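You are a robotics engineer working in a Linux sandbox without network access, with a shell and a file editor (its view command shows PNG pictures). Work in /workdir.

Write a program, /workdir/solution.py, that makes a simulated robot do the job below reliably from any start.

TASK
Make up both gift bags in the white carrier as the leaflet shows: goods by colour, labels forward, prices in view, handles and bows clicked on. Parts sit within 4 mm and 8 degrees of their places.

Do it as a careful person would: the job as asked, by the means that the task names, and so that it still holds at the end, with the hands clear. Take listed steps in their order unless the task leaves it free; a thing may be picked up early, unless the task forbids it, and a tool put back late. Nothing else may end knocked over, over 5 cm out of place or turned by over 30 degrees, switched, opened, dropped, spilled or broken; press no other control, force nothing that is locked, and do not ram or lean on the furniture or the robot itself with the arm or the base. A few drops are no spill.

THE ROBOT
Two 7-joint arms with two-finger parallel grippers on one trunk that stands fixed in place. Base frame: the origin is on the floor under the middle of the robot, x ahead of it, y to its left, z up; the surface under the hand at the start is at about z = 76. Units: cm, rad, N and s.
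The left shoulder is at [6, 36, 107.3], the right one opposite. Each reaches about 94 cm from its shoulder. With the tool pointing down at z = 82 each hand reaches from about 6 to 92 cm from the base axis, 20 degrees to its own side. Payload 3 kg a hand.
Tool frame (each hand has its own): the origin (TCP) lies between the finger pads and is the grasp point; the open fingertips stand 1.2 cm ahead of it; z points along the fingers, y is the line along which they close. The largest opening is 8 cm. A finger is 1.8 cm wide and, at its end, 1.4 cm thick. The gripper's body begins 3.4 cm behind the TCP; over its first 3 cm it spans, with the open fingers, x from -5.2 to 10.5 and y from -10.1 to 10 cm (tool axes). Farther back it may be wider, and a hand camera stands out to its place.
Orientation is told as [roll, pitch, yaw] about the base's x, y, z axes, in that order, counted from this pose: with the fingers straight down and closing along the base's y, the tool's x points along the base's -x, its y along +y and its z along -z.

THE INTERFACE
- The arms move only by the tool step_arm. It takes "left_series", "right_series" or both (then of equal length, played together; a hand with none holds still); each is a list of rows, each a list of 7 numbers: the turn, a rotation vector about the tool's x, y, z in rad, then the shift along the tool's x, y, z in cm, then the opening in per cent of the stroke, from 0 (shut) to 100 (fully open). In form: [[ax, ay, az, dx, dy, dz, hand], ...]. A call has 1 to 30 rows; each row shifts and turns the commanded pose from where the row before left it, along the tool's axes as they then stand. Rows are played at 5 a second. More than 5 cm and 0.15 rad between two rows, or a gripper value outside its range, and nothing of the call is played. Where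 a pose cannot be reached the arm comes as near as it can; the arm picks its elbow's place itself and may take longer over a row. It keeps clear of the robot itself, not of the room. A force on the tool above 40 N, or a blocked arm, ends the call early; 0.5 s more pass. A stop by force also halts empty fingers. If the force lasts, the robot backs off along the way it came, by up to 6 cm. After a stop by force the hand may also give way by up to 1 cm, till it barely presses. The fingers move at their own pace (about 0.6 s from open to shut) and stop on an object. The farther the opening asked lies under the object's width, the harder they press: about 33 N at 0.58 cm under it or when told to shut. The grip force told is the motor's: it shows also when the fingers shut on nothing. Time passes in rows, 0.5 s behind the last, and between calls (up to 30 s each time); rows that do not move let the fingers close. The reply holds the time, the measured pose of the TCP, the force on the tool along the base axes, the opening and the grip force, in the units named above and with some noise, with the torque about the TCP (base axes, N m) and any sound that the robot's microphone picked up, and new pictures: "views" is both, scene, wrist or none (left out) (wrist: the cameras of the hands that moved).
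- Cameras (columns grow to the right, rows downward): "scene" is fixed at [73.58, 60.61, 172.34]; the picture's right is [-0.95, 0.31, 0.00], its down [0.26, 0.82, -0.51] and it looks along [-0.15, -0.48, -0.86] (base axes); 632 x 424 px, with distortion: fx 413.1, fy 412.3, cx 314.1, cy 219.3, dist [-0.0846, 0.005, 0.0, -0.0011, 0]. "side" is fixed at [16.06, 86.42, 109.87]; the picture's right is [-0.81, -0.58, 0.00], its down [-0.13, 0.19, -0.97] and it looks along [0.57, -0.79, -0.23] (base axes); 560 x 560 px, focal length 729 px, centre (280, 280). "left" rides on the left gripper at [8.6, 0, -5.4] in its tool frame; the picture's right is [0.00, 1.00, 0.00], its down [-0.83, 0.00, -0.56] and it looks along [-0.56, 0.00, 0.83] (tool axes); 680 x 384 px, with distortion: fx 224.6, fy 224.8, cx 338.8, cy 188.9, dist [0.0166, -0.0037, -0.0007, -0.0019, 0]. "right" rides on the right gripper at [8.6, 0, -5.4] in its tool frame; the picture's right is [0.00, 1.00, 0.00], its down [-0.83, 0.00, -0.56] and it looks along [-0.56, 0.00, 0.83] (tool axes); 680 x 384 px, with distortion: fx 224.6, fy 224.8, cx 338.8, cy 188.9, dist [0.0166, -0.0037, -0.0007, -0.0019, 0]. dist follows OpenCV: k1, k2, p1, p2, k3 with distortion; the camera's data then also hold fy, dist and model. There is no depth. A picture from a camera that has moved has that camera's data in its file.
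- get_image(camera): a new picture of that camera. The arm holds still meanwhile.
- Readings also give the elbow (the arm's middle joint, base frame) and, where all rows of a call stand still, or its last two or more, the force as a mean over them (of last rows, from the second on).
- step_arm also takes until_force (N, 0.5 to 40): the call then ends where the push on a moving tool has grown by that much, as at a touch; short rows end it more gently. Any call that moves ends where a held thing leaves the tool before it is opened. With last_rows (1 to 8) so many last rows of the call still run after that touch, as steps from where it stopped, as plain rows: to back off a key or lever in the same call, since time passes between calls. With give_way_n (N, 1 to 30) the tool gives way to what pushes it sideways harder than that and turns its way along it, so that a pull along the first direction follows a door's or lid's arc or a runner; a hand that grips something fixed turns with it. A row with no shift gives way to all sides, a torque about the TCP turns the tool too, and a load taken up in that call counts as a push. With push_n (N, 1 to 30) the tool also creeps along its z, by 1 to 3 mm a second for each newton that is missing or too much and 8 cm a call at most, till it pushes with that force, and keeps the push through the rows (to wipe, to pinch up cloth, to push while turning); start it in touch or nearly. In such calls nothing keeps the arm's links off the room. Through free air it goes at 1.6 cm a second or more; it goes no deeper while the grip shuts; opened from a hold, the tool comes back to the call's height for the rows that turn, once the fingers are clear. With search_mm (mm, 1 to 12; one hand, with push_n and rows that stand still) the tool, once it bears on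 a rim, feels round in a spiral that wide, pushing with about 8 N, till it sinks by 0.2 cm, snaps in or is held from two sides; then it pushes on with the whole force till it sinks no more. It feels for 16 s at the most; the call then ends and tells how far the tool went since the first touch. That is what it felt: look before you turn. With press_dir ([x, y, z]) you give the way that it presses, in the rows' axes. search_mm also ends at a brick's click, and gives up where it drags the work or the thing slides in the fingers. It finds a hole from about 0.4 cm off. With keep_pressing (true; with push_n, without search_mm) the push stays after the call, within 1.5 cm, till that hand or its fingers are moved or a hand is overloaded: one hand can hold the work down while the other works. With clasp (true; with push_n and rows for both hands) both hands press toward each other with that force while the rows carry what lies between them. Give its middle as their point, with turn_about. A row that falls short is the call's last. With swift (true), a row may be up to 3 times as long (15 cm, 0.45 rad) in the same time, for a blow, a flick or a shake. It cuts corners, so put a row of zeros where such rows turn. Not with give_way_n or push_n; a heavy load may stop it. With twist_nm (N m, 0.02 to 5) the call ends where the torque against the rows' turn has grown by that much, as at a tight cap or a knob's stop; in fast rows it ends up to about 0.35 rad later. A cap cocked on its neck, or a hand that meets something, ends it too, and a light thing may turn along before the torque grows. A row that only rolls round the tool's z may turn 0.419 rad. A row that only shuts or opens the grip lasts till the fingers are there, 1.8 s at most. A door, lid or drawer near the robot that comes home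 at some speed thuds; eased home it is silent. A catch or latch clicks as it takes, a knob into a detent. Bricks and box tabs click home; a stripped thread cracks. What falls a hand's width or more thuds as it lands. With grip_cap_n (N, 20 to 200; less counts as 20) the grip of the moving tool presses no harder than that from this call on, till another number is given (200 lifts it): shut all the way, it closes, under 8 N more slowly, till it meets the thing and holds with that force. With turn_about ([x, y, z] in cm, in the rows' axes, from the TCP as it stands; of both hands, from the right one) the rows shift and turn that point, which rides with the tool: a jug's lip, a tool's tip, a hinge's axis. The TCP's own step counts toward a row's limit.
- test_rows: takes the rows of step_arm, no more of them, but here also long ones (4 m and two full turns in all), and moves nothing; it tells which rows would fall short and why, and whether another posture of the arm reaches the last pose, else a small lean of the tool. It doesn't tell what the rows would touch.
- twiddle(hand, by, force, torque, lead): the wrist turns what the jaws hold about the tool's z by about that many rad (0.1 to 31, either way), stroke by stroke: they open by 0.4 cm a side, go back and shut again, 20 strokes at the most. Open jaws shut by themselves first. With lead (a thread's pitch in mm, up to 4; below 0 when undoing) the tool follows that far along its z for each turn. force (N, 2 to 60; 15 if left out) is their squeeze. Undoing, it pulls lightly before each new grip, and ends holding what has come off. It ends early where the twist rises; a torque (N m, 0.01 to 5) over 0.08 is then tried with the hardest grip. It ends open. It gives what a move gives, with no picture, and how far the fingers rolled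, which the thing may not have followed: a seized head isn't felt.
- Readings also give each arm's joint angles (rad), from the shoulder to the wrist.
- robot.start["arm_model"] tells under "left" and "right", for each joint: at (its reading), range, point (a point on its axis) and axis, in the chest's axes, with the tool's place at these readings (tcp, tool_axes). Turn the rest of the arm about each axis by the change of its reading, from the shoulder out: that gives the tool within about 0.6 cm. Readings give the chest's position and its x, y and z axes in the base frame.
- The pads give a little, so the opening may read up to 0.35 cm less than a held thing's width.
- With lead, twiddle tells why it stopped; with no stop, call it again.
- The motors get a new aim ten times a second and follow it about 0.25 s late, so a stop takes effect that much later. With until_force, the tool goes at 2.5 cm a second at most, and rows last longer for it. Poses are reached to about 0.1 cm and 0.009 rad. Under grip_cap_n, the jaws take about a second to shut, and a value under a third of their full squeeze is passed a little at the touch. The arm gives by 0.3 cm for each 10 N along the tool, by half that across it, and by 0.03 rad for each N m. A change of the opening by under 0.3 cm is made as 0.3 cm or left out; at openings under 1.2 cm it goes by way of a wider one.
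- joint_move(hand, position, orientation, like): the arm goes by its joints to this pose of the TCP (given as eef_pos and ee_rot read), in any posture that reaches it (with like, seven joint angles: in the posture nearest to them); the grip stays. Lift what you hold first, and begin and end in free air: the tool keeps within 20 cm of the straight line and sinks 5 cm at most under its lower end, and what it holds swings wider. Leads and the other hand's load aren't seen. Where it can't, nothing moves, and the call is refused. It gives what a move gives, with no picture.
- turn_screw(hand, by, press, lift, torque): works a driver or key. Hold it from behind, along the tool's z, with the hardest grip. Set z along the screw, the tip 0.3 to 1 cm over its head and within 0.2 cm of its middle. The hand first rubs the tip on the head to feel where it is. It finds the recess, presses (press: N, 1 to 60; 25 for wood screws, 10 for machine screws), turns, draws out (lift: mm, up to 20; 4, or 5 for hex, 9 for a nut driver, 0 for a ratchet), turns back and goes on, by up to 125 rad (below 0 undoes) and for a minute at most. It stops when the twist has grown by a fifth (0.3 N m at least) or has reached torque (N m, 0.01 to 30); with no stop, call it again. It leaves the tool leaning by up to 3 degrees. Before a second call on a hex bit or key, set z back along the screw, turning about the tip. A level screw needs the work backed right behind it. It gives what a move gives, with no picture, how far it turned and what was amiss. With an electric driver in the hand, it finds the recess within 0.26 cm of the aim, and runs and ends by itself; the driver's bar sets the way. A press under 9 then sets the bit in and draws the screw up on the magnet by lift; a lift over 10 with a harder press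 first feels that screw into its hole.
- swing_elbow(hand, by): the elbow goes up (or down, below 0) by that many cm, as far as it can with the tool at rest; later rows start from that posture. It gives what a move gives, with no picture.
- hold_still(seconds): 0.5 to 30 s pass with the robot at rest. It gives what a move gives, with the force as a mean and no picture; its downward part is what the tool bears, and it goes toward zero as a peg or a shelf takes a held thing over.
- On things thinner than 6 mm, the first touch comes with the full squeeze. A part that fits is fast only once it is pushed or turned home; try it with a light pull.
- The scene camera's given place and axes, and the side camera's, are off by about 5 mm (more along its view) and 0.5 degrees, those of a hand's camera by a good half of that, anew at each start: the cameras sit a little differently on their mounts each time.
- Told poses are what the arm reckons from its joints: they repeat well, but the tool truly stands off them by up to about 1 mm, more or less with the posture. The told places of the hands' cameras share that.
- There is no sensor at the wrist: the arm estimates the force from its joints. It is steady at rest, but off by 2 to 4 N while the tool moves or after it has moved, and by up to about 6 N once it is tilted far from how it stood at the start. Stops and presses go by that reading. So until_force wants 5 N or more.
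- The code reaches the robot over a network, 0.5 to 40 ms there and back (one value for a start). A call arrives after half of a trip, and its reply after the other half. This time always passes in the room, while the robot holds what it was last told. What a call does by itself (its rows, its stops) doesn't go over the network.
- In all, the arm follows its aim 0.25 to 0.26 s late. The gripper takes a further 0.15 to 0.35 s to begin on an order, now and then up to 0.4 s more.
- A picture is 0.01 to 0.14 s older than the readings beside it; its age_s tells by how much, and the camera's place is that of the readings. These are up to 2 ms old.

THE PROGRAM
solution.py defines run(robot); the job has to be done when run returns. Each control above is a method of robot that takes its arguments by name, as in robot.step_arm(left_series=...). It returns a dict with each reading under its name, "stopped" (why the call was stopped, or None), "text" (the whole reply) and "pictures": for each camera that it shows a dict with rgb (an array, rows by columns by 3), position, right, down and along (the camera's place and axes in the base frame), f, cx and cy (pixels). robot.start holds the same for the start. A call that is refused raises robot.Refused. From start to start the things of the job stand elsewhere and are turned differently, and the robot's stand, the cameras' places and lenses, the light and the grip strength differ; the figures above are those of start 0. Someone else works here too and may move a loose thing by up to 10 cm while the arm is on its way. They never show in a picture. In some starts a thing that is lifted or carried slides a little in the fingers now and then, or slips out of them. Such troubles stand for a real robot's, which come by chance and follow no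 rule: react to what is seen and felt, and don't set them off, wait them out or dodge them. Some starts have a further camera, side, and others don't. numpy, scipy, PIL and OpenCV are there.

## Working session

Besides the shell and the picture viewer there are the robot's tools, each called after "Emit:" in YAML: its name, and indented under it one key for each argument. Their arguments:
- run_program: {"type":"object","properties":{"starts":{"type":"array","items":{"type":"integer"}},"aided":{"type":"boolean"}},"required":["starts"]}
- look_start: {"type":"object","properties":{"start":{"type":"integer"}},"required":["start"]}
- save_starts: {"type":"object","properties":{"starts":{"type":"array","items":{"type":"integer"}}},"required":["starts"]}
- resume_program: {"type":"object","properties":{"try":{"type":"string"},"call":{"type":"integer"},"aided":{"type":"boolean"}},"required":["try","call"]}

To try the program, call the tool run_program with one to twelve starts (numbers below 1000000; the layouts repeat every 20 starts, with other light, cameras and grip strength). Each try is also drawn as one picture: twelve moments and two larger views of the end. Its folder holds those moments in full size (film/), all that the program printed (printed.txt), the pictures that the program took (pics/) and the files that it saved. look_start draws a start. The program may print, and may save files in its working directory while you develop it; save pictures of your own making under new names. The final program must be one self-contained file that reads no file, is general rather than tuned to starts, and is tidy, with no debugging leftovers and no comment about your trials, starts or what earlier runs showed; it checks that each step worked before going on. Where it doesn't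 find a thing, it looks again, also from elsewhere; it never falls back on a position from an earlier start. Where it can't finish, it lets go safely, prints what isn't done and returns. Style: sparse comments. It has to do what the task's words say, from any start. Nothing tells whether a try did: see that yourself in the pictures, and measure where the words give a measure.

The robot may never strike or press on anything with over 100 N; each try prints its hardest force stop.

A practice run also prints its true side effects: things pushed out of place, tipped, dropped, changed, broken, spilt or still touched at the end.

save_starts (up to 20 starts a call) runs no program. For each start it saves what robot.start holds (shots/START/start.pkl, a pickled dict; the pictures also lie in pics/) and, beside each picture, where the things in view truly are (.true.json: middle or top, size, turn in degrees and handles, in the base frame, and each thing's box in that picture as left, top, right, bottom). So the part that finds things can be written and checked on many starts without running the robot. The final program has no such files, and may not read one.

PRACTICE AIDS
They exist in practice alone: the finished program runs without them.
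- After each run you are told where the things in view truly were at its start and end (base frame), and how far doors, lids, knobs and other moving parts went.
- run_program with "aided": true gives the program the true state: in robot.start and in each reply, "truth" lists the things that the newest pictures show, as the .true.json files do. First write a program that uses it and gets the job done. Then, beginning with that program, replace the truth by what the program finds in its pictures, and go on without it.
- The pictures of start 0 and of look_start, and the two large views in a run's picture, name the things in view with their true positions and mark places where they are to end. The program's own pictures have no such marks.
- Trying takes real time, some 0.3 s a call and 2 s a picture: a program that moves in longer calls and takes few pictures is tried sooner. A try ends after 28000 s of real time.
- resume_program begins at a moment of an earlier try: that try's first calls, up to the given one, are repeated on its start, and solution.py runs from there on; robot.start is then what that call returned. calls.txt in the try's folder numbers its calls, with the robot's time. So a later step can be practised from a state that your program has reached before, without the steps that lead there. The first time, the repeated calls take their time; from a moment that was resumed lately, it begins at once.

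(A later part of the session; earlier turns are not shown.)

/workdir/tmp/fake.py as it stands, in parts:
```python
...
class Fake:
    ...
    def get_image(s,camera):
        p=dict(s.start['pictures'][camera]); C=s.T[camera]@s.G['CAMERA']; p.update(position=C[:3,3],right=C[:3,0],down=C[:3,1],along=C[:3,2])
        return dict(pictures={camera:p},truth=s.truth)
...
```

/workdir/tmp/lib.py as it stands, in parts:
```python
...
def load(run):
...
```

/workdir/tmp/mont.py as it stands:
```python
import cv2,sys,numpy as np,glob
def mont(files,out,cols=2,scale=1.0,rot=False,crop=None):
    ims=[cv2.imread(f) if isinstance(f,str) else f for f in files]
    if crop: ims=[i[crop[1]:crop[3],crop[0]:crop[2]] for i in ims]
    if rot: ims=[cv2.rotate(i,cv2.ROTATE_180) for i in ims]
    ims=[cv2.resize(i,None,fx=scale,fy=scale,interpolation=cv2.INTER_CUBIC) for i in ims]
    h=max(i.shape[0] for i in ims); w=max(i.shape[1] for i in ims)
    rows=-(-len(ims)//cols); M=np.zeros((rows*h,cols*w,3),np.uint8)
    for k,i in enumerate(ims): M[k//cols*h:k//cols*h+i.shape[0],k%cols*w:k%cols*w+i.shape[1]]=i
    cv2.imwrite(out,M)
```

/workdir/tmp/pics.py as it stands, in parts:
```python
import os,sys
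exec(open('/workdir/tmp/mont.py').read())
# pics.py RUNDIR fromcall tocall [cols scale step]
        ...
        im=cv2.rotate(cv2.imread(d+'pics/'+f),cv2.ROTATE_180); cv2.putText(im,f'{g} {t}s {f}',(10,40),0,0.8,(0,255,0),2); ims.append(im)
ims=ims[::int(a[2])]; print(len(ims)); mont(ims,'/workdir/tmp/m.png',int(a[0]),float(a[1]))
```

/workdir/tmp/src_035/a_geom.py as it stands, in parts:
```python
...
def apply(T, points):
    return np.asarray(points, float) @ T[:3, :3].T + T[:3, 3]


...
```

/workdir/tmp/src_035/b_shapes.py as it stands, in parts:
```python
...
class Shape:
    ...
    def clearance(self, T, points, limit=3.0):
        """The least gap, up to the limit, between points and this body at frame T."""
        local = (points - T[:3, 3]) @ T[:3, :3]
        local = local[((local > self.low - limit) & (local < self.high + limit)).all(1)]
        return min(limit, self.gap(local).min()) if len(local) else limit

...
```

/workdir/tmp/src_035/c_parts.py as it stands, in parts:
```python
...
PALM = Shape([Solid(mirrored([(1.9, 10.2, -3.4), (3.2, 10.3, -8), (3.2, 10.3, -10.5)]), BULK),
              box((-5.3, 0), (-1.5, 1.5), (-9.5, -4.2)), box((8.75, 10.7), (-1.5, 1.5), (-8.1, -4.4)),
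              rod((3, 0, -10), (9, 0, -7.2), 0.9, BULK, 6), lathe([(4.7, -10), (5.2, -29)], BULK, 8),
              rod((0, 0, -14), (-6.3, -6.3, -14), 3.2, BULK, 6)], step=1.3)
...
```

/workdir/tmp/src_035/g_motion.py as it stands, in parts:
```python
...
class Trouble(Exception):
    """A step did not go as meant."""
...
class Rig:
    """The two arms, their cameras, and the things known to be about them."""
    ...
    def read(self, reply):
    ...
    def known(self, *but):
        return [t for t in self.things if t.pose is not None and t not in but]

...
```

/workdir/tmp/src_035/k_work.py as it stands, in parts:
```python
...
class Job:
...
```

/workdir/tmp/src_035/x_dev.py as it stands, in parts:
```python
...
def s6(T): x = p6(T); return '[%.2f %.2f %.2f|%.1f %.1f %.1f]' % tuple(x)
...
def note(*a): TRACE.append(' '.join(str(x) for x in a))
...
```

```bash
cd /workdir && cat src/h_plan.py
```

```text
# ---------------------------------------------------------------- ways to hold each part

# What a grasp is good for: to seat the part, to carry it and hand it over, or only to lay it elsewhere.
SEATS, CARRIES, SHIFTS = range(3)
# The tool's frame in the part's, the width held, the opening to come with, a cost and the use.
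Grasp = namedtuple("Grasp", "frame width opening cost use")
STANDOFF = 6.0
BOTTLES = ("gel", "mist")


def pinches(centre, closing, approach, tilts, width, opening, cost=0.0, use=SEATS, back=0.0):
    """Both ways round, and tilted about the line along which the fingers close."""
    found = []
    for tilt, side in itertools.product(tilts, (1, -1)):
        y, z = side * unit(closing), spin(unit(closing) * np.radians(tilt)) @ unit(approach)
        T = frame(np.array(centre) - back * z, np.array([np.cross(y, z), y, z]).T)
        found.append(Grasp(T, width, opening, cost + (tilt / 50) ** 2, use))
    return found


def fan(limit, step=15):
    return np.arange(-limit, limit + 1, step)


def cap_pinches(height, width):
    return [g for a in range(0, 180, 15) for g in pinches((0, 0, height), turn(EZ, a)[:3, 0], -EZ, fan(60), width, width + 2.2)]


def nips(skin, centre, least):
    """Pinches on a flat part from either face, wherever two of its edges lie about parallel and at least so far apart."""
    found = []
    for angle, side, lean, tilt in itertools.product(range(0, 180, 12), (90, -90), fan(15), fan(30)):
        R = (turn(EY, angle) @ turn(EX, side + lean) @ turn(EY, tilt))[:3, :3]
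        local = (skin - centre) @ R
        for aside, back in itertools.product(np.arange(-4.2, 4.3, 0.7), (0.2, 0.8)):
            tcp = aside * turn(EY, angle)[:3, 0] @ R - back * EZ
            beyond = np.maximum(np.abs(local[:, 0] - tcp[0]) - 0.9, local[:, 2] - tcp[2] - 1.2)
            inner, outer = local[beyond < -0.3, 1], local[beyond < 0.3, 1]
            if len(inner) > 20 and least < np.ptp(outer) < min(np.ptp(inner) + 0.55, 7.05):
                tcp[1] = (outer.min() + outer.max()) / 2
                cost = 2 * (np.ptp(outer) - np.ptp(inner)) + back / 2 + abs(aside) / 6 + (lean / 25) ** 2 + (tilt / 50) ** 2
                found += [Grasp(frame(centre + R @ tcp, R) @ turn(EZ, flip), np.ptp(inner), min(8, np.ptp(outer) + 1.2), cost, SHIFTS)
                          for flip in (0, 180)]
    return found


@lru_cache(None)
def grasps(kind):
    found, shape = [], SHAPES[kind]
    if kind == "tote":
        for s in (-1, 1):
            for y, z in ((-2.2, 8.6), (2.2, 8.6), (2.2, 7.2)):
                found += pinches((s * 6.3, y, z), EX, -EZ, fan(45), 0.3, 2.2, z - 6.9)
        for y, z in ((-5.2, 8.6), (5.2, 8.6), (5.2, 7.2)):
            found += pinches((0, y, z), EY, -EZ, fan(45), 0.3, 2.2, z - 7.2)
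    elif kind == "flag":
        for z in (7.4, 8.2):
            found += pinches((0, 0, z), EX, -EZ, fan(60, 7.5), 4.2, 6.0, 1.5 * (z - 7.4))
            found += pinches((0, 0, z), EY, -EZ, fan(90), 0.2, 2.0, 1.5 * (z - 7.4))
        found += pinches((0, 0, 3.8), EY, EZ, (-90, -60, 60, 90), 0.2, 2.0, use=CARRIES)
    elif kind == "pouf":
        for z in (5.7, 6.1, 6.9):
            found += pinches((0, 0, z), EY, -EZ, fan(45), 3.8, 5.4, 2 * (z - 5.7), back=0.9)
        for roll, side, back in itertools.product(fan(24, 12), (EY, -EY), (0.2, 0.9)):
            found += pinches((0, 0, 4.5), turn(EY, roll)[:3, 0], side, fan(60, 10), 7, 8, 1 + back + abs(roll) / 15, CARRIES, back)
        for roll, lean, back in itertools.product(range(0, 360, 20), (0, -22, 22), (1.6, 2.8)):
            T = shift(0, 0, 4.5) @ turn(EY, roll) @ shift(0, 0, -back) @ turn(EX, lean)
            found += pinches(T[:3, 3], T[:3, 1], T[:3, 2], [0], 4, 5.4 + abs(lean) / 20, back + abs(lean) / 15, CARRIES)
    elif kind == "gel":
        found += cap_pinches(15.25, 3.6)
        for s, z in itertools.product((-1, 1), (4, 6, 8, 10)):
            found += pinches((0, 0, z), EX, (0, s, -0.27), fan(30), 6.6, 8, 1 + (z < 5), CARRIES, 0.4)
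        for s, a in itertools.product((-1, 1), fan(24, 12)):
            found += pinches((0, 0, 15.25), turn(EZ, a)[:3, 0], turn(EZ, a)[:3, :3] @ (0, s, -0.6), fan(30), 3.6, 5, 4, CARRIES)
    elif kind == "mist":
        found += cap_pinches(16.9, 3.1)
        for a, z, (use, back) in itertools.product(fan(35, 5), (5.5, 7.5, 9.5), ((CARRIES, 0.5), (SHIFTS, 1.1), (SHIFTS, 1.6))):
            across, toward = turn(EZ, a)[:3, :2].T
            found += pinches((0, 0, z), across, -toward, fan(30), 4.5, 5.9, back + abs(z - 7.5) / 4 + abs(a) / 50, use, back)
    elif kind == "handle":
        found += pinches((0, 0, 16.1), EY, -EZ, fan(60, 7.5), 0.5, 2.4, back=-0.3)
        for s in (-1, 1):
            found += pinches((s * 5.78, 0, 14.78), EY, (-s, 0, -1), fan(45), 0.5, 2.4, 0.2, CARRIES)
            found += pinches((s * 7.1, 0, 10), EY, -s * EX, fan(45), 0.5, 2.4, 0.5, CARRIES)
            for (centre, closing), back in itertools.product((((0, 0, 16.1), EZ), ((7.1, 0, 10), EX), ((-7.1, 0, 10), EX)), (0, 1)):
                found += pinches(centre, closing, s * EY, fan(45 * (1 - back)), 0.5, 2.4, 0.5 + 2 * back, CARRIES, back)
    elif kind == "bow":
        found += pinches((0, 0, 4.6), EY, -EZ, fan(90), 3.8, 5.4, back=0.9)
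        for s in (-1, 1):
            found += pinches((s * 2.2, 0, 4), EY, -s * EX, fan(30), 3.0, 5.4, 0.5, CARRIES, 0.3)
            for back in (0, 0.5, 1.0):
                found += pinches((0, 0, 0.15), EX, (0, s, 0.4), fan(40, 10), 1.8, 3.2, 0.3 + back, CARRIES, back)
        # A narrower nip has one finger in the notch beside the clip, where the bow would jam on it.
        found += nips(np.vstack([solid.skin(0.15) for solid in (*shape.solids[:3], RIBBON.solids[0])]), np.array([0, 0, 4.0]), 6.5)
    return [g for g in found if fingers(round(g.opening, 1)).clearance(g.frame, shape.skin) > 0.1
            and PALM.clearance(g.frame, shape.skin) > 0.15]


def holds(options, pose, rise, space, slack=0.0):
    """For each grasp, the cost to one arm of holding the part at this pose and lifting it; infinite if it can't."""
    hand, cost = space.arm.name, np.full(len(options), np.inf)
    tools = pose @ np.array([g.frame for g in options]).reshape(-1, 4, 4)
    index = np.nonzero((np.linalg.norm(tools[:, :3, 3] - 20.7 * tools[:, :3, 2] - SHOULDER[hand], axis=1) < 81)
                       & (tools[:, 2, 2] < 0.3))[0]
    if not len(index):
        return cost
    tools, margin = tools[index], 0.08 - 0.06 * slack
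    solved = [postures(hand, T, margin) for T in (shift(0, 0, rise) @ tools, tools @ shift(0, 0, -STANDOFF))]
    solved.append(solve_arm(hand, tools, solved[1][0], 12, margin))
    ok = np.all([met & (space.arm_room(q) > 0.5 - slack) for q, met in solved], 0)
    least = np.max([strain(q) for q, _ in solved], 0) + [options[i].cost for i in index]
    rough = 0
    for n in np.nonzero(ok)[0][np.argsort(least[ok])]:
        grasp, T = options[index[n]], tools[n]
        if grasp.use == SHIFTS and rough > 20:
            continue
        ways = [T @ shift(0, 0, -d) for d in (0, 3, STANDOFF)] + [moved(T, (0, 0, f * rise)) for f in (0.5, 1)]
        tips = space.least(fingers(round(grasp.opening, 1)), [T @ shift(0, 0, -d) for d in (0, 2, 4)], 0.12 - 0.3 * slack)
        palm = tips and space.least(PALM, ways, 0.5 - 0.4 * slack)
        if palm:
            cost[index[n]] = least[n] + 0.15 / (tips + 0.12) + 0.8 / (palm + 0.5)
            rough += grasp.use == SHIFTS
    return cost


def passable(given, taken, slack=0.0):
    """Whether one hand can come to a grasp, and the other leave its own, without the two touching."""
    if SHIFTS in (given.use, taken.use) or given.frame[:3, 2] @ taken.frame[:3, 2] > 0.3 or apart(given.frame, taken.frame)[0] < 2:
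        return False
    for fixed, moving in ((given, taken), (taken, given)):
        tips, palm = (apply(fixed.frame, s.skin) for s in (fingers(round(fixed.width, 1)), PALM))
        for T in (moving.frame, moving.frame @ shift(0, 0, -2), moving.frame @ shift(0, 0, -STANDOFF)):
            if min(PALM.clearance(T, np.vstack([tips, palm])), fingers(moving.opening).clearance(T, palm)) < 1 - 0.4 * slack or \
                    min(fingers(round(w, 1)).clearance(T, tips) for w in (moving.opening, moving.width)) < 0.45 - 0.3 * slack:
                return False
    return True


# ---------------------------------------------------------------- planning a part's way to its seat

# Where each part sits in its host; how high it is lifted from the table, and how high above its seat it is lined up.
SEAT = {"flag": shift(4.42, -4.4, 4.5), "pouf": shift(-1.9, -2.68, 4.5), "gel": shift(-2.62, 2.6, 0.45),
        "mist": shift(3.66, 2.6, 0.45), "handle": shift(0, 0, 6.6), "bow": shift(0, 0, 15.2)}
POCKETS = shift(-8.75, 0, 0.95), shift(8.75, 0, 0.95)
LIFT = {"tote": 3, "flag": 3, "pouf": 3.5, "gel": 2.5, "mist": 2.5, "handle": 5.5, "bow": 3}
HOVER = {"tote": 4.2, "flag": 6.2, "pouf": 6.4, "gel": 12, "mist": 12, "handle": 9.3, "bow": 3.8}
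# How far each part may be tipped forward to stay put on the table.
AT_REST = {"tote": (0,), "pouf": (0, 85, -85), "gel": (0, 90, -90), "mist": (0, 90), "bow": (82, -82)}

# What to do next with a part held so: "seat" it, "rest" it at a pose, "pass" it at a pose to the other hand's grasp,
# or "drag" it to a pose.
Step = namedtuple("Step", "cost arm grasp action pose taken slack", defaults=(None, None, 0.0))


def lift_of(part):
    return (HOVER if part.host else LIFT)[part.kind]


def cheapest(costs, count):
    return [i for i in np.argsort(costs)[:count] if np.isfinite(costs[i])]


class Plan:
    """The cheapest way to bring a part to its goal: directly, by way of the table, or from hand to hand.

    With no goal, the part is only to be put down, upright if it can stand.
    """

    def __init__(self, rig, part, goal, shunned, slack):
        self.rig, self.part, self.goal, self.slack, self.options = rig, part, goal, slack, list(grasps(part.kind))
        self.spaces, self.count = [rig.space(arm, part, alone=True) for arm in rig.arms], len(self.options)
        self.fits = lru_cache(None)(lambda i, j: passable(self.options[i], self.options[j], slack * (i == self.count)))
        if part.holder:
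            self.options.append(part.holder.grasp._replace(frame=inv(part.holder.grip)))
        self.uses = np.array([[g.use for g in self.options]] * 2)
        self.penalty = np.array([[2.0 * sum(a is arm and g is grasp for a, g in shunned) for grasp in self.options] for arm in rig.arms])
        if part.holder:
            self.penalty[1 - rig.arms.index(part.holder), -1] = np.inf
            self.now = np.where(np.arange(len(self.options)) == self.count, self.penalty, np.inf)
        else:
            fit_for = np.where(self.uses == SEATS, part.pose[2, 2] > 0.7, not standing(part.pose)) | (part.kind not in BOTTLES)
            self.now = self.holds(part.pose, lift_of(part), fit_for) + self.penalty
        seating = (self.uses == SEATS) & np.isfinite(self.penalty)
        self.last = np.where(seating, 0, np.inf) if goal is None else self.holds(goal, HOVER[part.kind], seating)

    def holds(self, pose, rise, wanted):
        cost = np.full(wanted.shape, np.inf)
        for row, space, wish in zip(cost, self.spaces, wanted):
            index = np.nonzero(wish)[0]
            for slack, index in ((self.slack, index[index < self.count]), (1, index[index >= self.count])):
                row[index] = holds([self.options[i] for i in index], pose, rise, space, slack)
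        return cost

    def step(self, costs, extra, *action):
        k, i = np.unravel_index(costs.argmin(), costs.shape)
        return Step(costs[k, i] + extra, self.rig.arms[k], self.options[i], *action)

    def best(self):
        step = self.step(self.now + self.last, np.inf if self.goal is None else 0, "seat")
        self.last[:, self.count:] = np.inf
        if np.isinf(step.cost) or step.cost > 6 and not self.part.holder:
            if self.goal is not None and self.part.kind in ("flag", "pouf", "handle", "bow"):
                step = min([step, *self.passes()], key=lambda s: s.cost)
            if step.cost > 12 or step.action == "seat":
                step = min([step, *self.rests()], key=lambda s: s.cost)
        return step if np.isfinite(step.cost) else None

    def onward(self):
        """What is left to do, for each grasp by which the part might be picked up lying."""
        cost = np.full(self.last.shape, np.inf)
        for k, i in np.argwhere(self.uses[:, :self.count] == CARRIES):
            erects = self.part.kind == "pouf" and self.options[i].frame[2, 2] < -0.6
            if erects or self.part.kind in BOTTLES or self.goal is None:
                cost[k, i] = 6
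            else:
                cost[k, i] = next((3 + self.last[1 - k, j] for j in cheapest(self.last[1 - k], 8) if self.fits(i, j)), np.inf)
        return cost

    def rests(self):
        kind, steps = self.part.kind, []
        for tip in AT_REST.get(kind, ()) if np.isfinite(self.now).any() else ():
            onward, leeway = self.onward() if tip else self.last, shift(0, 0, 0.6 * (kind == "bow"))
            for poses in free_places(self.rig, self.part, tip, self.spaces[0], 0 if self.goal is not None else self.part.middle[1]):
                for pose in poses:
                    put = self.now + self.holds(leeway @ pose, LIFT[kind], np.isfinite(self.now))
                    if np.isfinite(put).any():
                        after = (self.holds(pose, LIFT[kind], np.isfinite(onward)) + onward).min()
                        steps.append(self.step(put, 3 + after, "rest", pose))
                if any(s.cost < self.now.min() + onward.min() + 8 for s in steps):
                    return steps
        return steps

    def passes(self):
        options, ways, now = self.options, [], np.where(self.uses == SHIFTS, np.inf, self.now)
        first, last = ([cheapest(row, 14) for row in costs] for costs in (now, self.last + self.penalty))
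        for k in (0, 1):
            ways += [(now[k, i] + self.last[1 - k, j] + self.penalty[1 - k, j] + 3, k, i, j) for i in first[k] for j in last[1 - k]]
            ways += [(now[k, i] + self.last[k, j] + options[m].cost + self.penalty[1 - k, m] + 7, k, i, m, j)
                     for i in first[k] for j in last[k] for m in np.nonzero(self.uses[k, :self.count] != SHIFTS)[0]]
        meet = lru_cache(None)(lambda k, i, j: self.meeting(k, options[i], options[j]))
        for cost, k, *chain in sorted(ways):
            pairs = list(zip(chain, chain[1:]))
            if all(self.fits(*pair) for pair in pairs) and all(meet((k + n) % 2, *pair) is not None for n, pair in enumerate(pairs)):
                return [Step(cost, self.rig.arms[k], options[chain[0]], "pass", meet(k, *pairs[0]), options[chain[1]], self.slack)]
            if meet.cache_info().currsize > 25:
                break
        return []

    def meeting(self, k, given, taken):
        """A pose of the part in free air at which both arms hold it with ease."""
        turns = Rotation.random(500, random_state=1).as_matrix()
        ways = turns @ np.array([given.frame[:3, 2], taken.frame[:3, 2]])[::1 - 2 * k].T
        turns = turns[np.argsort(ways[:, 1, 0] - ways[:, 1, 1] + 0.6 * ways[:, 2].sum(1) - 0.6 * ways[:, 0].sum(1))[:90]]
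        middle = (given.frame[:3, 3] + taken.frame[:3, 3]) / 2
        for place in ((self.rig.brink + 6, 0, 101), (self.rig.brink + 6, 0, 108), (52, 0, 108)):
            poses = np.array([frame(place - R @ middle, R) for R in turns])
            cost, balls = np.zeros(len(poses)), []
            sides = ((self.spaces[k], given), (self.spaces[1 - k], taken))
            for space, grasp in sides:
                (q, ok), (away, also) = (postures(space.arm.name, poses @ grasp.frame @ shift(0, 0, -d), 0.08) for d in (0, STANDOFF))
                cost += np.where(ok & also & (space.arm_room(q) > 2), np.maximum(strain(q), strain(away)), np.inf)
                balls.append(links(space.arm.name, q)[1])
            cost[np.linalg.norm(balls[0][:, :, None] - balls[1][:, None], axis=3).min((1, 2)) < 2 * Space.BALL + 6] = np.inf
            for i in cheapest(cost, None):
                if all(space.hand_room(poses[i] @ grasp.frame @ shift(0, 0, -d), grasp.opening) > 2
                       for space, grasp in sides for d in (0, STANDOFF)) and self.spaces[0].room(poses[i], self.part.shape) > 2:
                    return poses[i]
        return None


def plan(rig, part, goal, shunned=()):
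    """The next step for a part, with less and less room to spare if there is no other way; or None."""
    step = next(filter(None, (Plan(rig, part, goal, shunned, slack).best() for slack in (0, 0.6, 1))), None)
    return step if step or part.holder or part.host or standing(part.pose) else plan_drag(rig, part, goal)


def plan_drag(rig, part, goal):
    """A way to draw a lying part, with shut fingertips pressed on it, to where it can be picked up; or None."""
    start, skin = part.pose, apply(part.pose, part.shape.skin)
    spaces, top = [rig.space(arm, part, alone=True) for arm in rig.arms], skin[np.argmin(
        np.linalg.norm(skin - part.middle - 6 * EZ, axis=1))]
    pads = [g._replace(frame=inv(start) @ g.frame) for a in range(0, 180, 30)
            for g in pinches(top, turn(EZ, a)[:3, 0], -EZ, fan(50, 25), 0, 0, back=1.2)]
    touch = np.array([holds(pads, start, 4, space, 0.6) for space in spaces])
    room = lambda move: spaces[0].room(moved(start, move + 0.4 * EZ), part.shape)
    moves = np.array([far * turn(EZ, a)[:3, 0] for a in range(0, 360, 15) for far in (4, 7, 10, 14, 19, 25)])
    places, tried = (part.middle + moves) * (1, 1, 0) + TABLE * EZ, []
    cost = np.linalg.norm(places[:, :2] - (62, 0), axis=1) / 25 + np.linalg.norm(moves, axis=1) / 12 \
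        + 15 / spaces[0].tree.query(places + 11 * EZ)[0].clip(1, 10)
    cost[(places[:, 0] < rig.brink + 4) | np.isnan(ground(rig, places)) | np.isinf(touch.min())] = np.inf
    for move in moves[cheapest(cost, None)]:
        if len(tried) > 11 or any(np.linalg.norm(move - other) < 3.5 for other in tried) or \
                any(room(by) < min(room(0 * move), 0.2) - 0.1 for by in np.linspace(move, 0 * move, 12)):
            continue
        tried.append(move)
        costs = touch + sum(np.array([holds(pads, moved(start, f * move), 4, space, 0.6) for space in spaces]) for f in (0.3, 0.6, 1))
        part.pose = moved(start, move)
        onward = np.isfinite(costs.min()) and Plan(rig, part, goal, (), 0.8).best()
        part.pose = start
        if onward:
            k, i = np.unravel_index(costs.argmin(), costs.shape)
            return Step(onward.cost + 10, rig.arms[k], pads[i], "drag", moved(start, move))
    return None


def ground(rig, points):
    """The height of the bare cloth or board at points of the table top; nan where there is neither."""
    bare, seen = np.zeros((2, len(points)))
    for view in rig.overview:
        shown = view.shows(points) & (unit(view.pose[:3, 3] - points)[:, 2] > 0.8)
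        bare, seen = bare + shown * (sample(view.pale, view.project(points)[:, None])[:, 0] > 0.6), seen + shown
    heights = np.where(bare > 0.6 * seen, TABLE, np.nan)
    for stand in rig.known():
        if stand.kind in ("tray", "board"):
            heights[(np.abs(apply(inv(stand.pose), points)[:, :2]) < stand.shape.high[:2]).all(1)] = TABLE + 0.8
    return heights


def free_places(rig, part, tip, space, side):
    """For a few places with room for a part that is tipped so, the handiest first: the poses it can have there."""
    shape, corner = SHAPES[part.kind], np.array([36, -66, TABLE])
    tipped = turn(EX, tip) @ frame(-shape.middle)
    tipped = shift(0, 0, -apply(tipped, shape.corners)[:, 2].min()) @ tipped
    heights = ground(rig, corner + np.c_[np.argwhere(np.ones((60, 133))), np.zeros(60 * 133)]).reshape(60, 133)
    places = np.array([(x, y, TABLE) for x in np.arange(50, 80, 2.0) for y in np.arange(-50, 51, 2.0)])
    room = space.tree.query(places + (0, 0, 4.5))[0]
    cost = np.abs(places[:, 1] - side) / 10 + np.abs(places[:, 0] - 62) / 10 + 3 / np.clip(room - 3.5, 0.1, 6)
    foot, done = apply(tipped, shape.skin[::5]) * (1, 1, 0), []
    foot += 1.5 * unit(foot)
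    for place in places[np.argsort(cost)]:
        if len(done) < 6 and all(np.linalg.norm(place - other) > 8 for other in done):
            poses = []
            for yaw in range(-180, 180, 30):
                under = heights[tuple(np.round(apply(upright(*place, yaw), foot) - corner).astype(int).T[:2])]
                if np.ptp(under) == 0 and space.room(upright(*place[:2], under[0] + 1.2, yaw) @ tipped, shape) > 1:
                    poses.append(upright(*place[:2], under[0], yaw) @ tipped)
            if len(poses) > (1 if shape.radius > 9 else 3):
                done.append(place)
                yield poses
```

```bash
cd /workdir && cat > src/x_stop.py <<'EOF'


_install = Job.install
def install(self, part, *a):
    note('leaflet', [s6(t.pose) for t in self.rig.known() if t.kind == 'leaflet'])
    _install(self, part, *a)
    raise Trouble('dev stop')
Job.install = install
_play = Rig.play
def play(self, arm, path, still=0, **o):
    if arm.load and len(path) > 8:
        leaf = [t for t in self.known() if t.kind == 'leaflet'][0]; pts = apply(leaf.pose, leaf.shape.skin)
        note('   path', [(np.round(T[:3, 3], 1).tolist(), round(float(arm.load.shape.clearance(T @ arm.grip, pts)), 1), round(float(PALM.clearance(T, pts)), 1)) for T in path[::2]])
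        note('   load', s6(arm.load.pose))
    r = _play(self, arm, path, still, **o)
    if arm.load or len(path) > 8:
        self.robot.r.get_image(camera='scene')
    return r
Rig.play = play
EOF
./build.sh dev src/x_stop.py; grep -n "leaflet" src/c_parts.py src/i_look.py src/f_find.py src/j_track.py
```

```text
2513 solution.py
src/c_parts.py:95:def leaflet_shape():
src/c_parts.py:97:                 prints=[Print("leaflet", 0.4, 30, flat(0, 14))], step=1.2)
src/c_parts.py:117:SHAPES = {"tray": tray_shape(), "board": board_shape(), "leaflet": leaflet_shape(), "carrier": carrier_shape(),
src/i_look.py:82:def clutter(leaflet):
src/i_look.py:83:    """The crowded ends of the table, which the leaflet stands among."""
src/i_look.py:86:    return Thing("clutter", None, leaflet.pose, Shape([box(*zone) for zone in zones], step=2.5))
src/i_look.py:110:    wanted = [Thing(kind) for kind in ("leaflet", "carrier", "flag", "flag")]
src/i_look.py:127:    rig.fences = [clutter(t) for t in rig.known() if t.kind == "leaflet"]
src/f_find.py:39:    level, yaws, step = {"leaflet": (TABLE, range(-18, 19, 6), 1.5), "carrier": (TABLE, range(-19, 20, 2), 0.5),
src/f_find.py:222:SURE = {"leaflet": 0.8, "carrier": 0.6, "flag": 0.4, "tote": 0.35, "gel": 0.27, "mist": 0.3, "pouf": 0.62, "handle": 0.4, "bow": 0.42}
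src/f_find.py:252:def colours_shown(leaflet, views):
src/f_find.py:253:    """The colours of the left and the right bag in the leaflet's first panel."""
src/f_find.py:255:    points = apply(leaflet.pose @ turn(EX, -14), patch).reshape(-1, 3)
src/j_track.py:12:SEEN = {"leaflet": 0.3, "carrier": 0.62, "tote": 0.42, "flag": 0.5, "pouf": 0.5, "gel": 0.33, "mist": 0.38,
```

Emit:
run_program:
  starts: [211]
  aided: true

```text
start 211: the program ran to its end; ended at 332 s after 181 calls; force stops 0; side effects: none; picture: runs/036_start211/film.png
truly, at the start (base frame, cm): white bag carrier middle [71.4, 4.2, 77.2], turned -92.0 degrees; purple gift tote middle [77.4, 42.7, 81.5], turned -90.0 degrees; violet shower gel middle [61.8, -37.9, 85.3], turned -90.0 degrees; violet body mist middle [90.4, -3.5, 78.3], turned 178.0 degrees; purple rose pouf middle [61.1, 27.7, 81.4], turned -90.0 degrees; price flag middle [75.7, 27.0, 81.5], turned -90.0 degrees; orange gift tote middle [63.6, 42.7, 81.5], turned -90.0 degrees; citrus shower gel middle [70.0, -37.9, 85.3], turned -90.0 degrees; citrus body mist middle [61.8, -29.4, 86.5], turned -90.0 degrees; orange rose pouf middle [68.7, 27.7, 81.4], turned -90.0 degrees; price flag middle [81.2, 27.0, 81.5], turned -90.0 degrees; purple tote handle middle [79.8, -28.5, 85.0], turned -90.0 degrees; purple clip bow middle [56.9, -12.2, 77.5], turned 99.0 degrees; orange tote handle middle [85.3, -28.5, 85.0], turned -90.0 degrees; orange clip bow middle [59.2, -21.7, 78.7], turned -80.0 degrees; bottle board middle [72.8, -28.5, 78.4], turned -90.0 degrees
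truly, at the end (base frame, cm): white bag carrier middle [71.4, 4.2, 77.2], turned -92.0 degrees; purple gift tote middle [77.4, 42.7, 81.5], turned -90.0 degrees; violet shower gel middle [61.8, -37.9, 85.3], turned -90.0 degrees; violet body mist middle [58.0, 3.7, 85.7], turned 122.0 degrees; purple rose pouf middle [61.1, 27.7, 81.4], turned -90.0 degrees; price flag middle [75.7, 27.0, 81.5], turned -90.0 degrees; orange gift tote middle [63.6, 42.7, 81.5], turned -90.0 degrees; citrus shower gel middle [70.0, -37.9, 85.3], turned -90.0 degrees; citrus body mist middle [61.8, -29.4, 86.5], turned -90.0 degrees; orange rose pouf middle [68.7, 27.7, 81.4], turned -90.0 degrees; price flag middle [81.2, 27.0, 81.5], turned -90.0 degrees; purple tote handle middle [79.8, -28.5, 85.0], turned -90.0 degrees; purple clip bow middle [56.9, -12.2, 77.5], turned 99.0 degrees; orange tote handle middle [85.3, -28.5, 85.0], turned -90.0 degrees; orange clip bow middle [59.2, -21.7, 78.7], turned -80.0 degrees; empty gift bag back handle middle [71.5, -64.8, 100.7], turned -88.0 degrees
the purple mist is not where it was
dev stop
Not done: orange tote onto carrier, purple tote onto carrier, flag onto orange tote, orange pouf onto orange tote, flag onto purple tote, purple pouf onto purple tote, purple gel onto purple tote, orange gel onto orange tote, purple mist onto purple tote, orange mist onto orange tote, purple handle onto purple tote, orange handle onto orange tote, purple bow onto purple handle, orange bow onto orange handle
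real 472s calls 127
```

```bash
cd /workdir && sed -n '/leaflet \[/,/#66/p' runs/036_start211/trace.txt | cut -c1-900; sed -n 93,99p src/c_parts.py; ls runs/036_start211/pics | grep scene | grep png | tr '\n' ' '
```

```text
leaflet ['[83.03 25.21 75.96|-0.1 0.1 -90.3]']
PURPLE MIST INSTALL
checkpoint 37
 purple mist inspect
  #38 95.2 r 20  [80.72 -6.12 90.6 ] F [-0.2 -0.8 -0.1] w 7.99 
  #39 view 16 r
  #40 101.5 r 27  [76.65  4.3  87.55] F [0.3 0.9 0.9] w 7.99 
  #41 view 17 r
  #42 106.6 r 22  [ 81.88 -18.07  95.75] F [ 0.2 -1.   1.3] w 7.99 
  #43 view 18 r
  #44 111.6 r 21  [78.88  2.96 91.03] F [-0.9  0.1  2. ] w 7.99 
  #45 view 19 r
  #46 117.2 r 24  [ 86.36 -18.09 100.08] F [-0.1  0.9  0.8] w 7.99 
  #47 view 20 r
    find purple mist True s0.74 [90.14 -13.05 78.21|90.0 0.0 178.1] unfaced err [ 0.06  0.15 -0.09] yaw 0.1 tilt 90.0/90
 purple mist fetch right rest c22.6 w4.5 [0.77 1.34 7.09|-0.0 -75.0 60.0]
  #48 123.9 r 12  [86.59 -7.45 84.51] F [-1.1 -0.2  2. ] w 5.89 
  #49 view 21 r
    fit [21] purple mist s0.49 n81 d [-0.02 -0.08 -0.01|-0.2 -0.2 -0.0] err [ 0.08  0.14 -0.18] yaw -0.1 tilt 89.8/90 
  #50 125.1 r 3  [87.4  -6.99 83.26] F [-1.9  0.1  3. ] w 5.89 
  #51 127.3 r 8 {'until_force': 7} [88.9  -6.35 80.69] F [-1.6  0.1  0.9] w 5.89 
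  #52 129.0 r 6 {'until_force': 6} [89.57 -5.97 79.51] F [-0.3  0.4  0.6] w 5.89 
  #53 131.0 r 2  [89.61 -5.99 79.41] F [-1.3  0.1  1.4] w 4.21 
  #54 132.4 r 4  [89.62 -5.95 82.04] F [-1.9  1.4 -2.1] w 4.21 
 purple mist rest
   path [([89.8, -6.5, 82.8], -1.0, 1.2), ([90.4, -9.3, 86.1], 1.0, 3.0), ([90.2, -12.0, 89.5], 3.0, 3.0), ([89.6, -13.9, 92.0], 3.0, 3.0), ([87.5, -11.5, 90.6], 3.0, 3.0), ([84.3, -8.7, 88.9], 0.6, 3.0), ([80.6, -6.4, 87.3], 1.9, 3.0), ([78.6, -5.3, 86.8], 3.0, 3.0), ([74.5, -2.9, 86.3], 3.0, 3.0), ([70.1, -1.1, 85.8], 3.0, 3.0), ([65.5, 0.3, 85.4], 3.0, 3.0), ([60.8, 1.1, 85.1], 3.0, 3.0), ([57.2, 1.3, 85.0], 3.0, 3.0), ([57.3, 1.3, 82.7], 3.0, 3.0)]
   load [90.13 -13.02 80.72|89.8 0.0 177.9]
  #55 141.0 r 30  [57.2   1.25 81.96] F [-0.9 -0.1 -2.2] w 4.21 
  #56 142.0 r 2 {'until_force': 6} [57.28  1.4  81.56] F [-1.6  2.3 -2. ] w 4.21 
  #57 143.4 r 4 {'until_force': 6} [57.26  1.28 80.48] F [-0.5  1.3 -1.9] w 4.21 
   path [([57.2, 1.4, 80.4], 3.0, 3.0), ([57.2, 1.4, 80.0], 3.0, 3.0), ([57.2, 1.4, 79.6], 3.0, 3.0), ([57.2, 1.4, 79.2], 3.0, 3.0), ([57.2, 1.4, 78.8], 3.0, 3.0), ([57.2, 1.5, 78.5], 3.0, 3.0)]
   load [58.08 -5.76 79.18|90.0 -0.1 -179.6]
  #58 145.7 r 11 {'until_force': 6} [57.27  1.31 79.42] F [-1.9  0.6 -1.4] w 4.21 stopped in row 9 (right hand): the force on the tool changed by as much as was asked; the commanded pose now lies on the row's line, as far along as the tool got
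  #59 147.0 r 2  [57.22  1.39 79.42] F [-0.2  0.3  2.2] w 5.89 
  #60 149.0 r 7  [54.28 -0.19 84.42] F [-1.1  0.4  0.2] w 5.91 
 purple mist inspect
  #61 152.8 r 16  [ 39.85 -43.92 111.98] F [ 0.5 -0.2  0.6] w 5.91 
  #62 156.6 l 15  [53.71  7.93 92.94] F [ 0.8 -2.3  1.9] w 7.99 
  #63 view 22 l
  #64 162.3 l 25  [67.48  1.03 90.76] F [ 2.  -1.6 -0.1] w 7.99 
  #65 view 23 l
  #66 168.3 l 26  [45.58 -8.85 83.03] F [ 0.7 -5.5  0.9] w 7.99 


def leaflet_shape():
    return Shape([Solid([(x, y, z) for x in (-21, 21) for y, z in ((0, 0), (7.4, 29.6), (11.5, 0))], BULK)],
                 prints=[Print("leaflet", 0.4, 30, flat(0, 14))], step=1.2)


000_scene.png 004_scene.png 011_scene.png 014_scene.png 017_scene.png 020_scene.png 023_scene.png 035_scene.png 039_scene.png 042_scene.png 045_scene.png 048_scene.png 055_scene.png 059_scene.png 062_scene.png 065_scene.png 068_scene.png 072_scene.png 080_scene.png 083_scene.png 085_scene.png 087_scene.png 089_scene.png 093_scene.png 095_scene.png 098_scene.png 101_scene.png 104_scene.png 107_scene.png 111_scene.png 114_scene.png 116_scene.png 119_scene.png 122_scene.png 125_scene.png 129_scene.png 132_scene.png 135_scene.png 138_scene.png 141_scene.png 144_scene.png 154_scene.png 156_scene.png 158_scene.png 161_scene.png 166_scene.png 168_scene.png 170_scene.png 173_scene.png 176_scene.png 179_scene.png 181_scene.png 183_scene.png 190_scene.png 192_scene.png 
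```

```bash
cd /workdir && python - <<'EOF'
exec(open('tmp/mont.py').read())
d='runs/036_start211/pics/'
ims=[]
for n in ('072','080','083','085'):
    im=cv2.imread(d+n+'_scene.png'); cv2.putText(im,n,(10,30),0,0.8,(0,255,0),2); ims.append(im)
mont(ims,'tmp/m.png',2,1.0)
EOF
```

```text
(no output)
```

View /workdir/tmp/m.png

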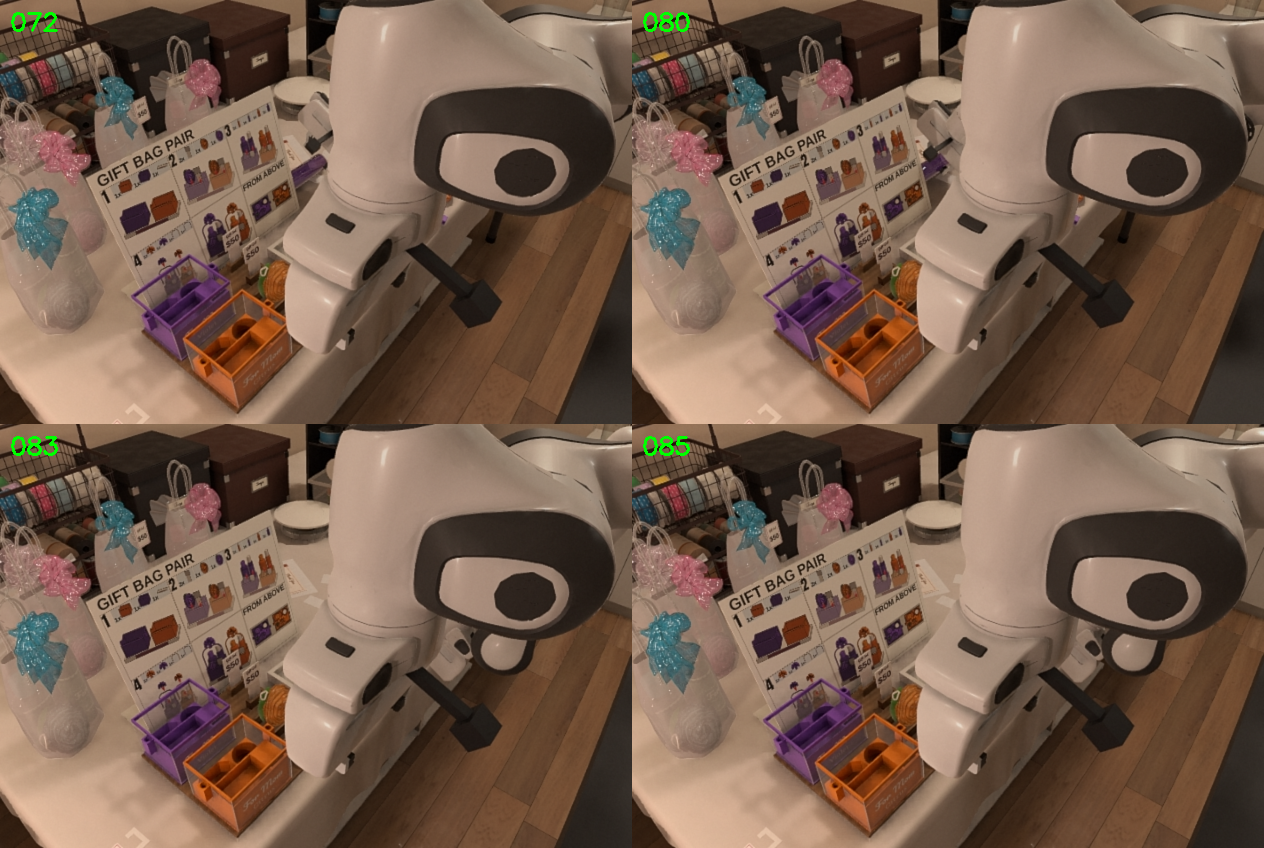

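```bash
cd /workdir
python - <<'EOF'
import glob
exec(open('tmp/mont.py').read())
ims=[]
for s in range(200,212):
    fs=sorted(glob.glob(f'runs/035_start{s}/film/*.png')); a,b=cv2.imread(fs[0]),cv2.imread(fs[-1])
    im=np.hstack([a[:,:a.shape[1]*2//3],b[:,:b.shape[1]*2//3]]); im=cv2.resize(im,(840,424)); cv2.putText(im,str(s),(10,40),0,1.2,(0,255,0),3); ims.append(im)
mont(ims,'tmp/m.png',3,0.55)
EOF
```

```text
(no output)
```

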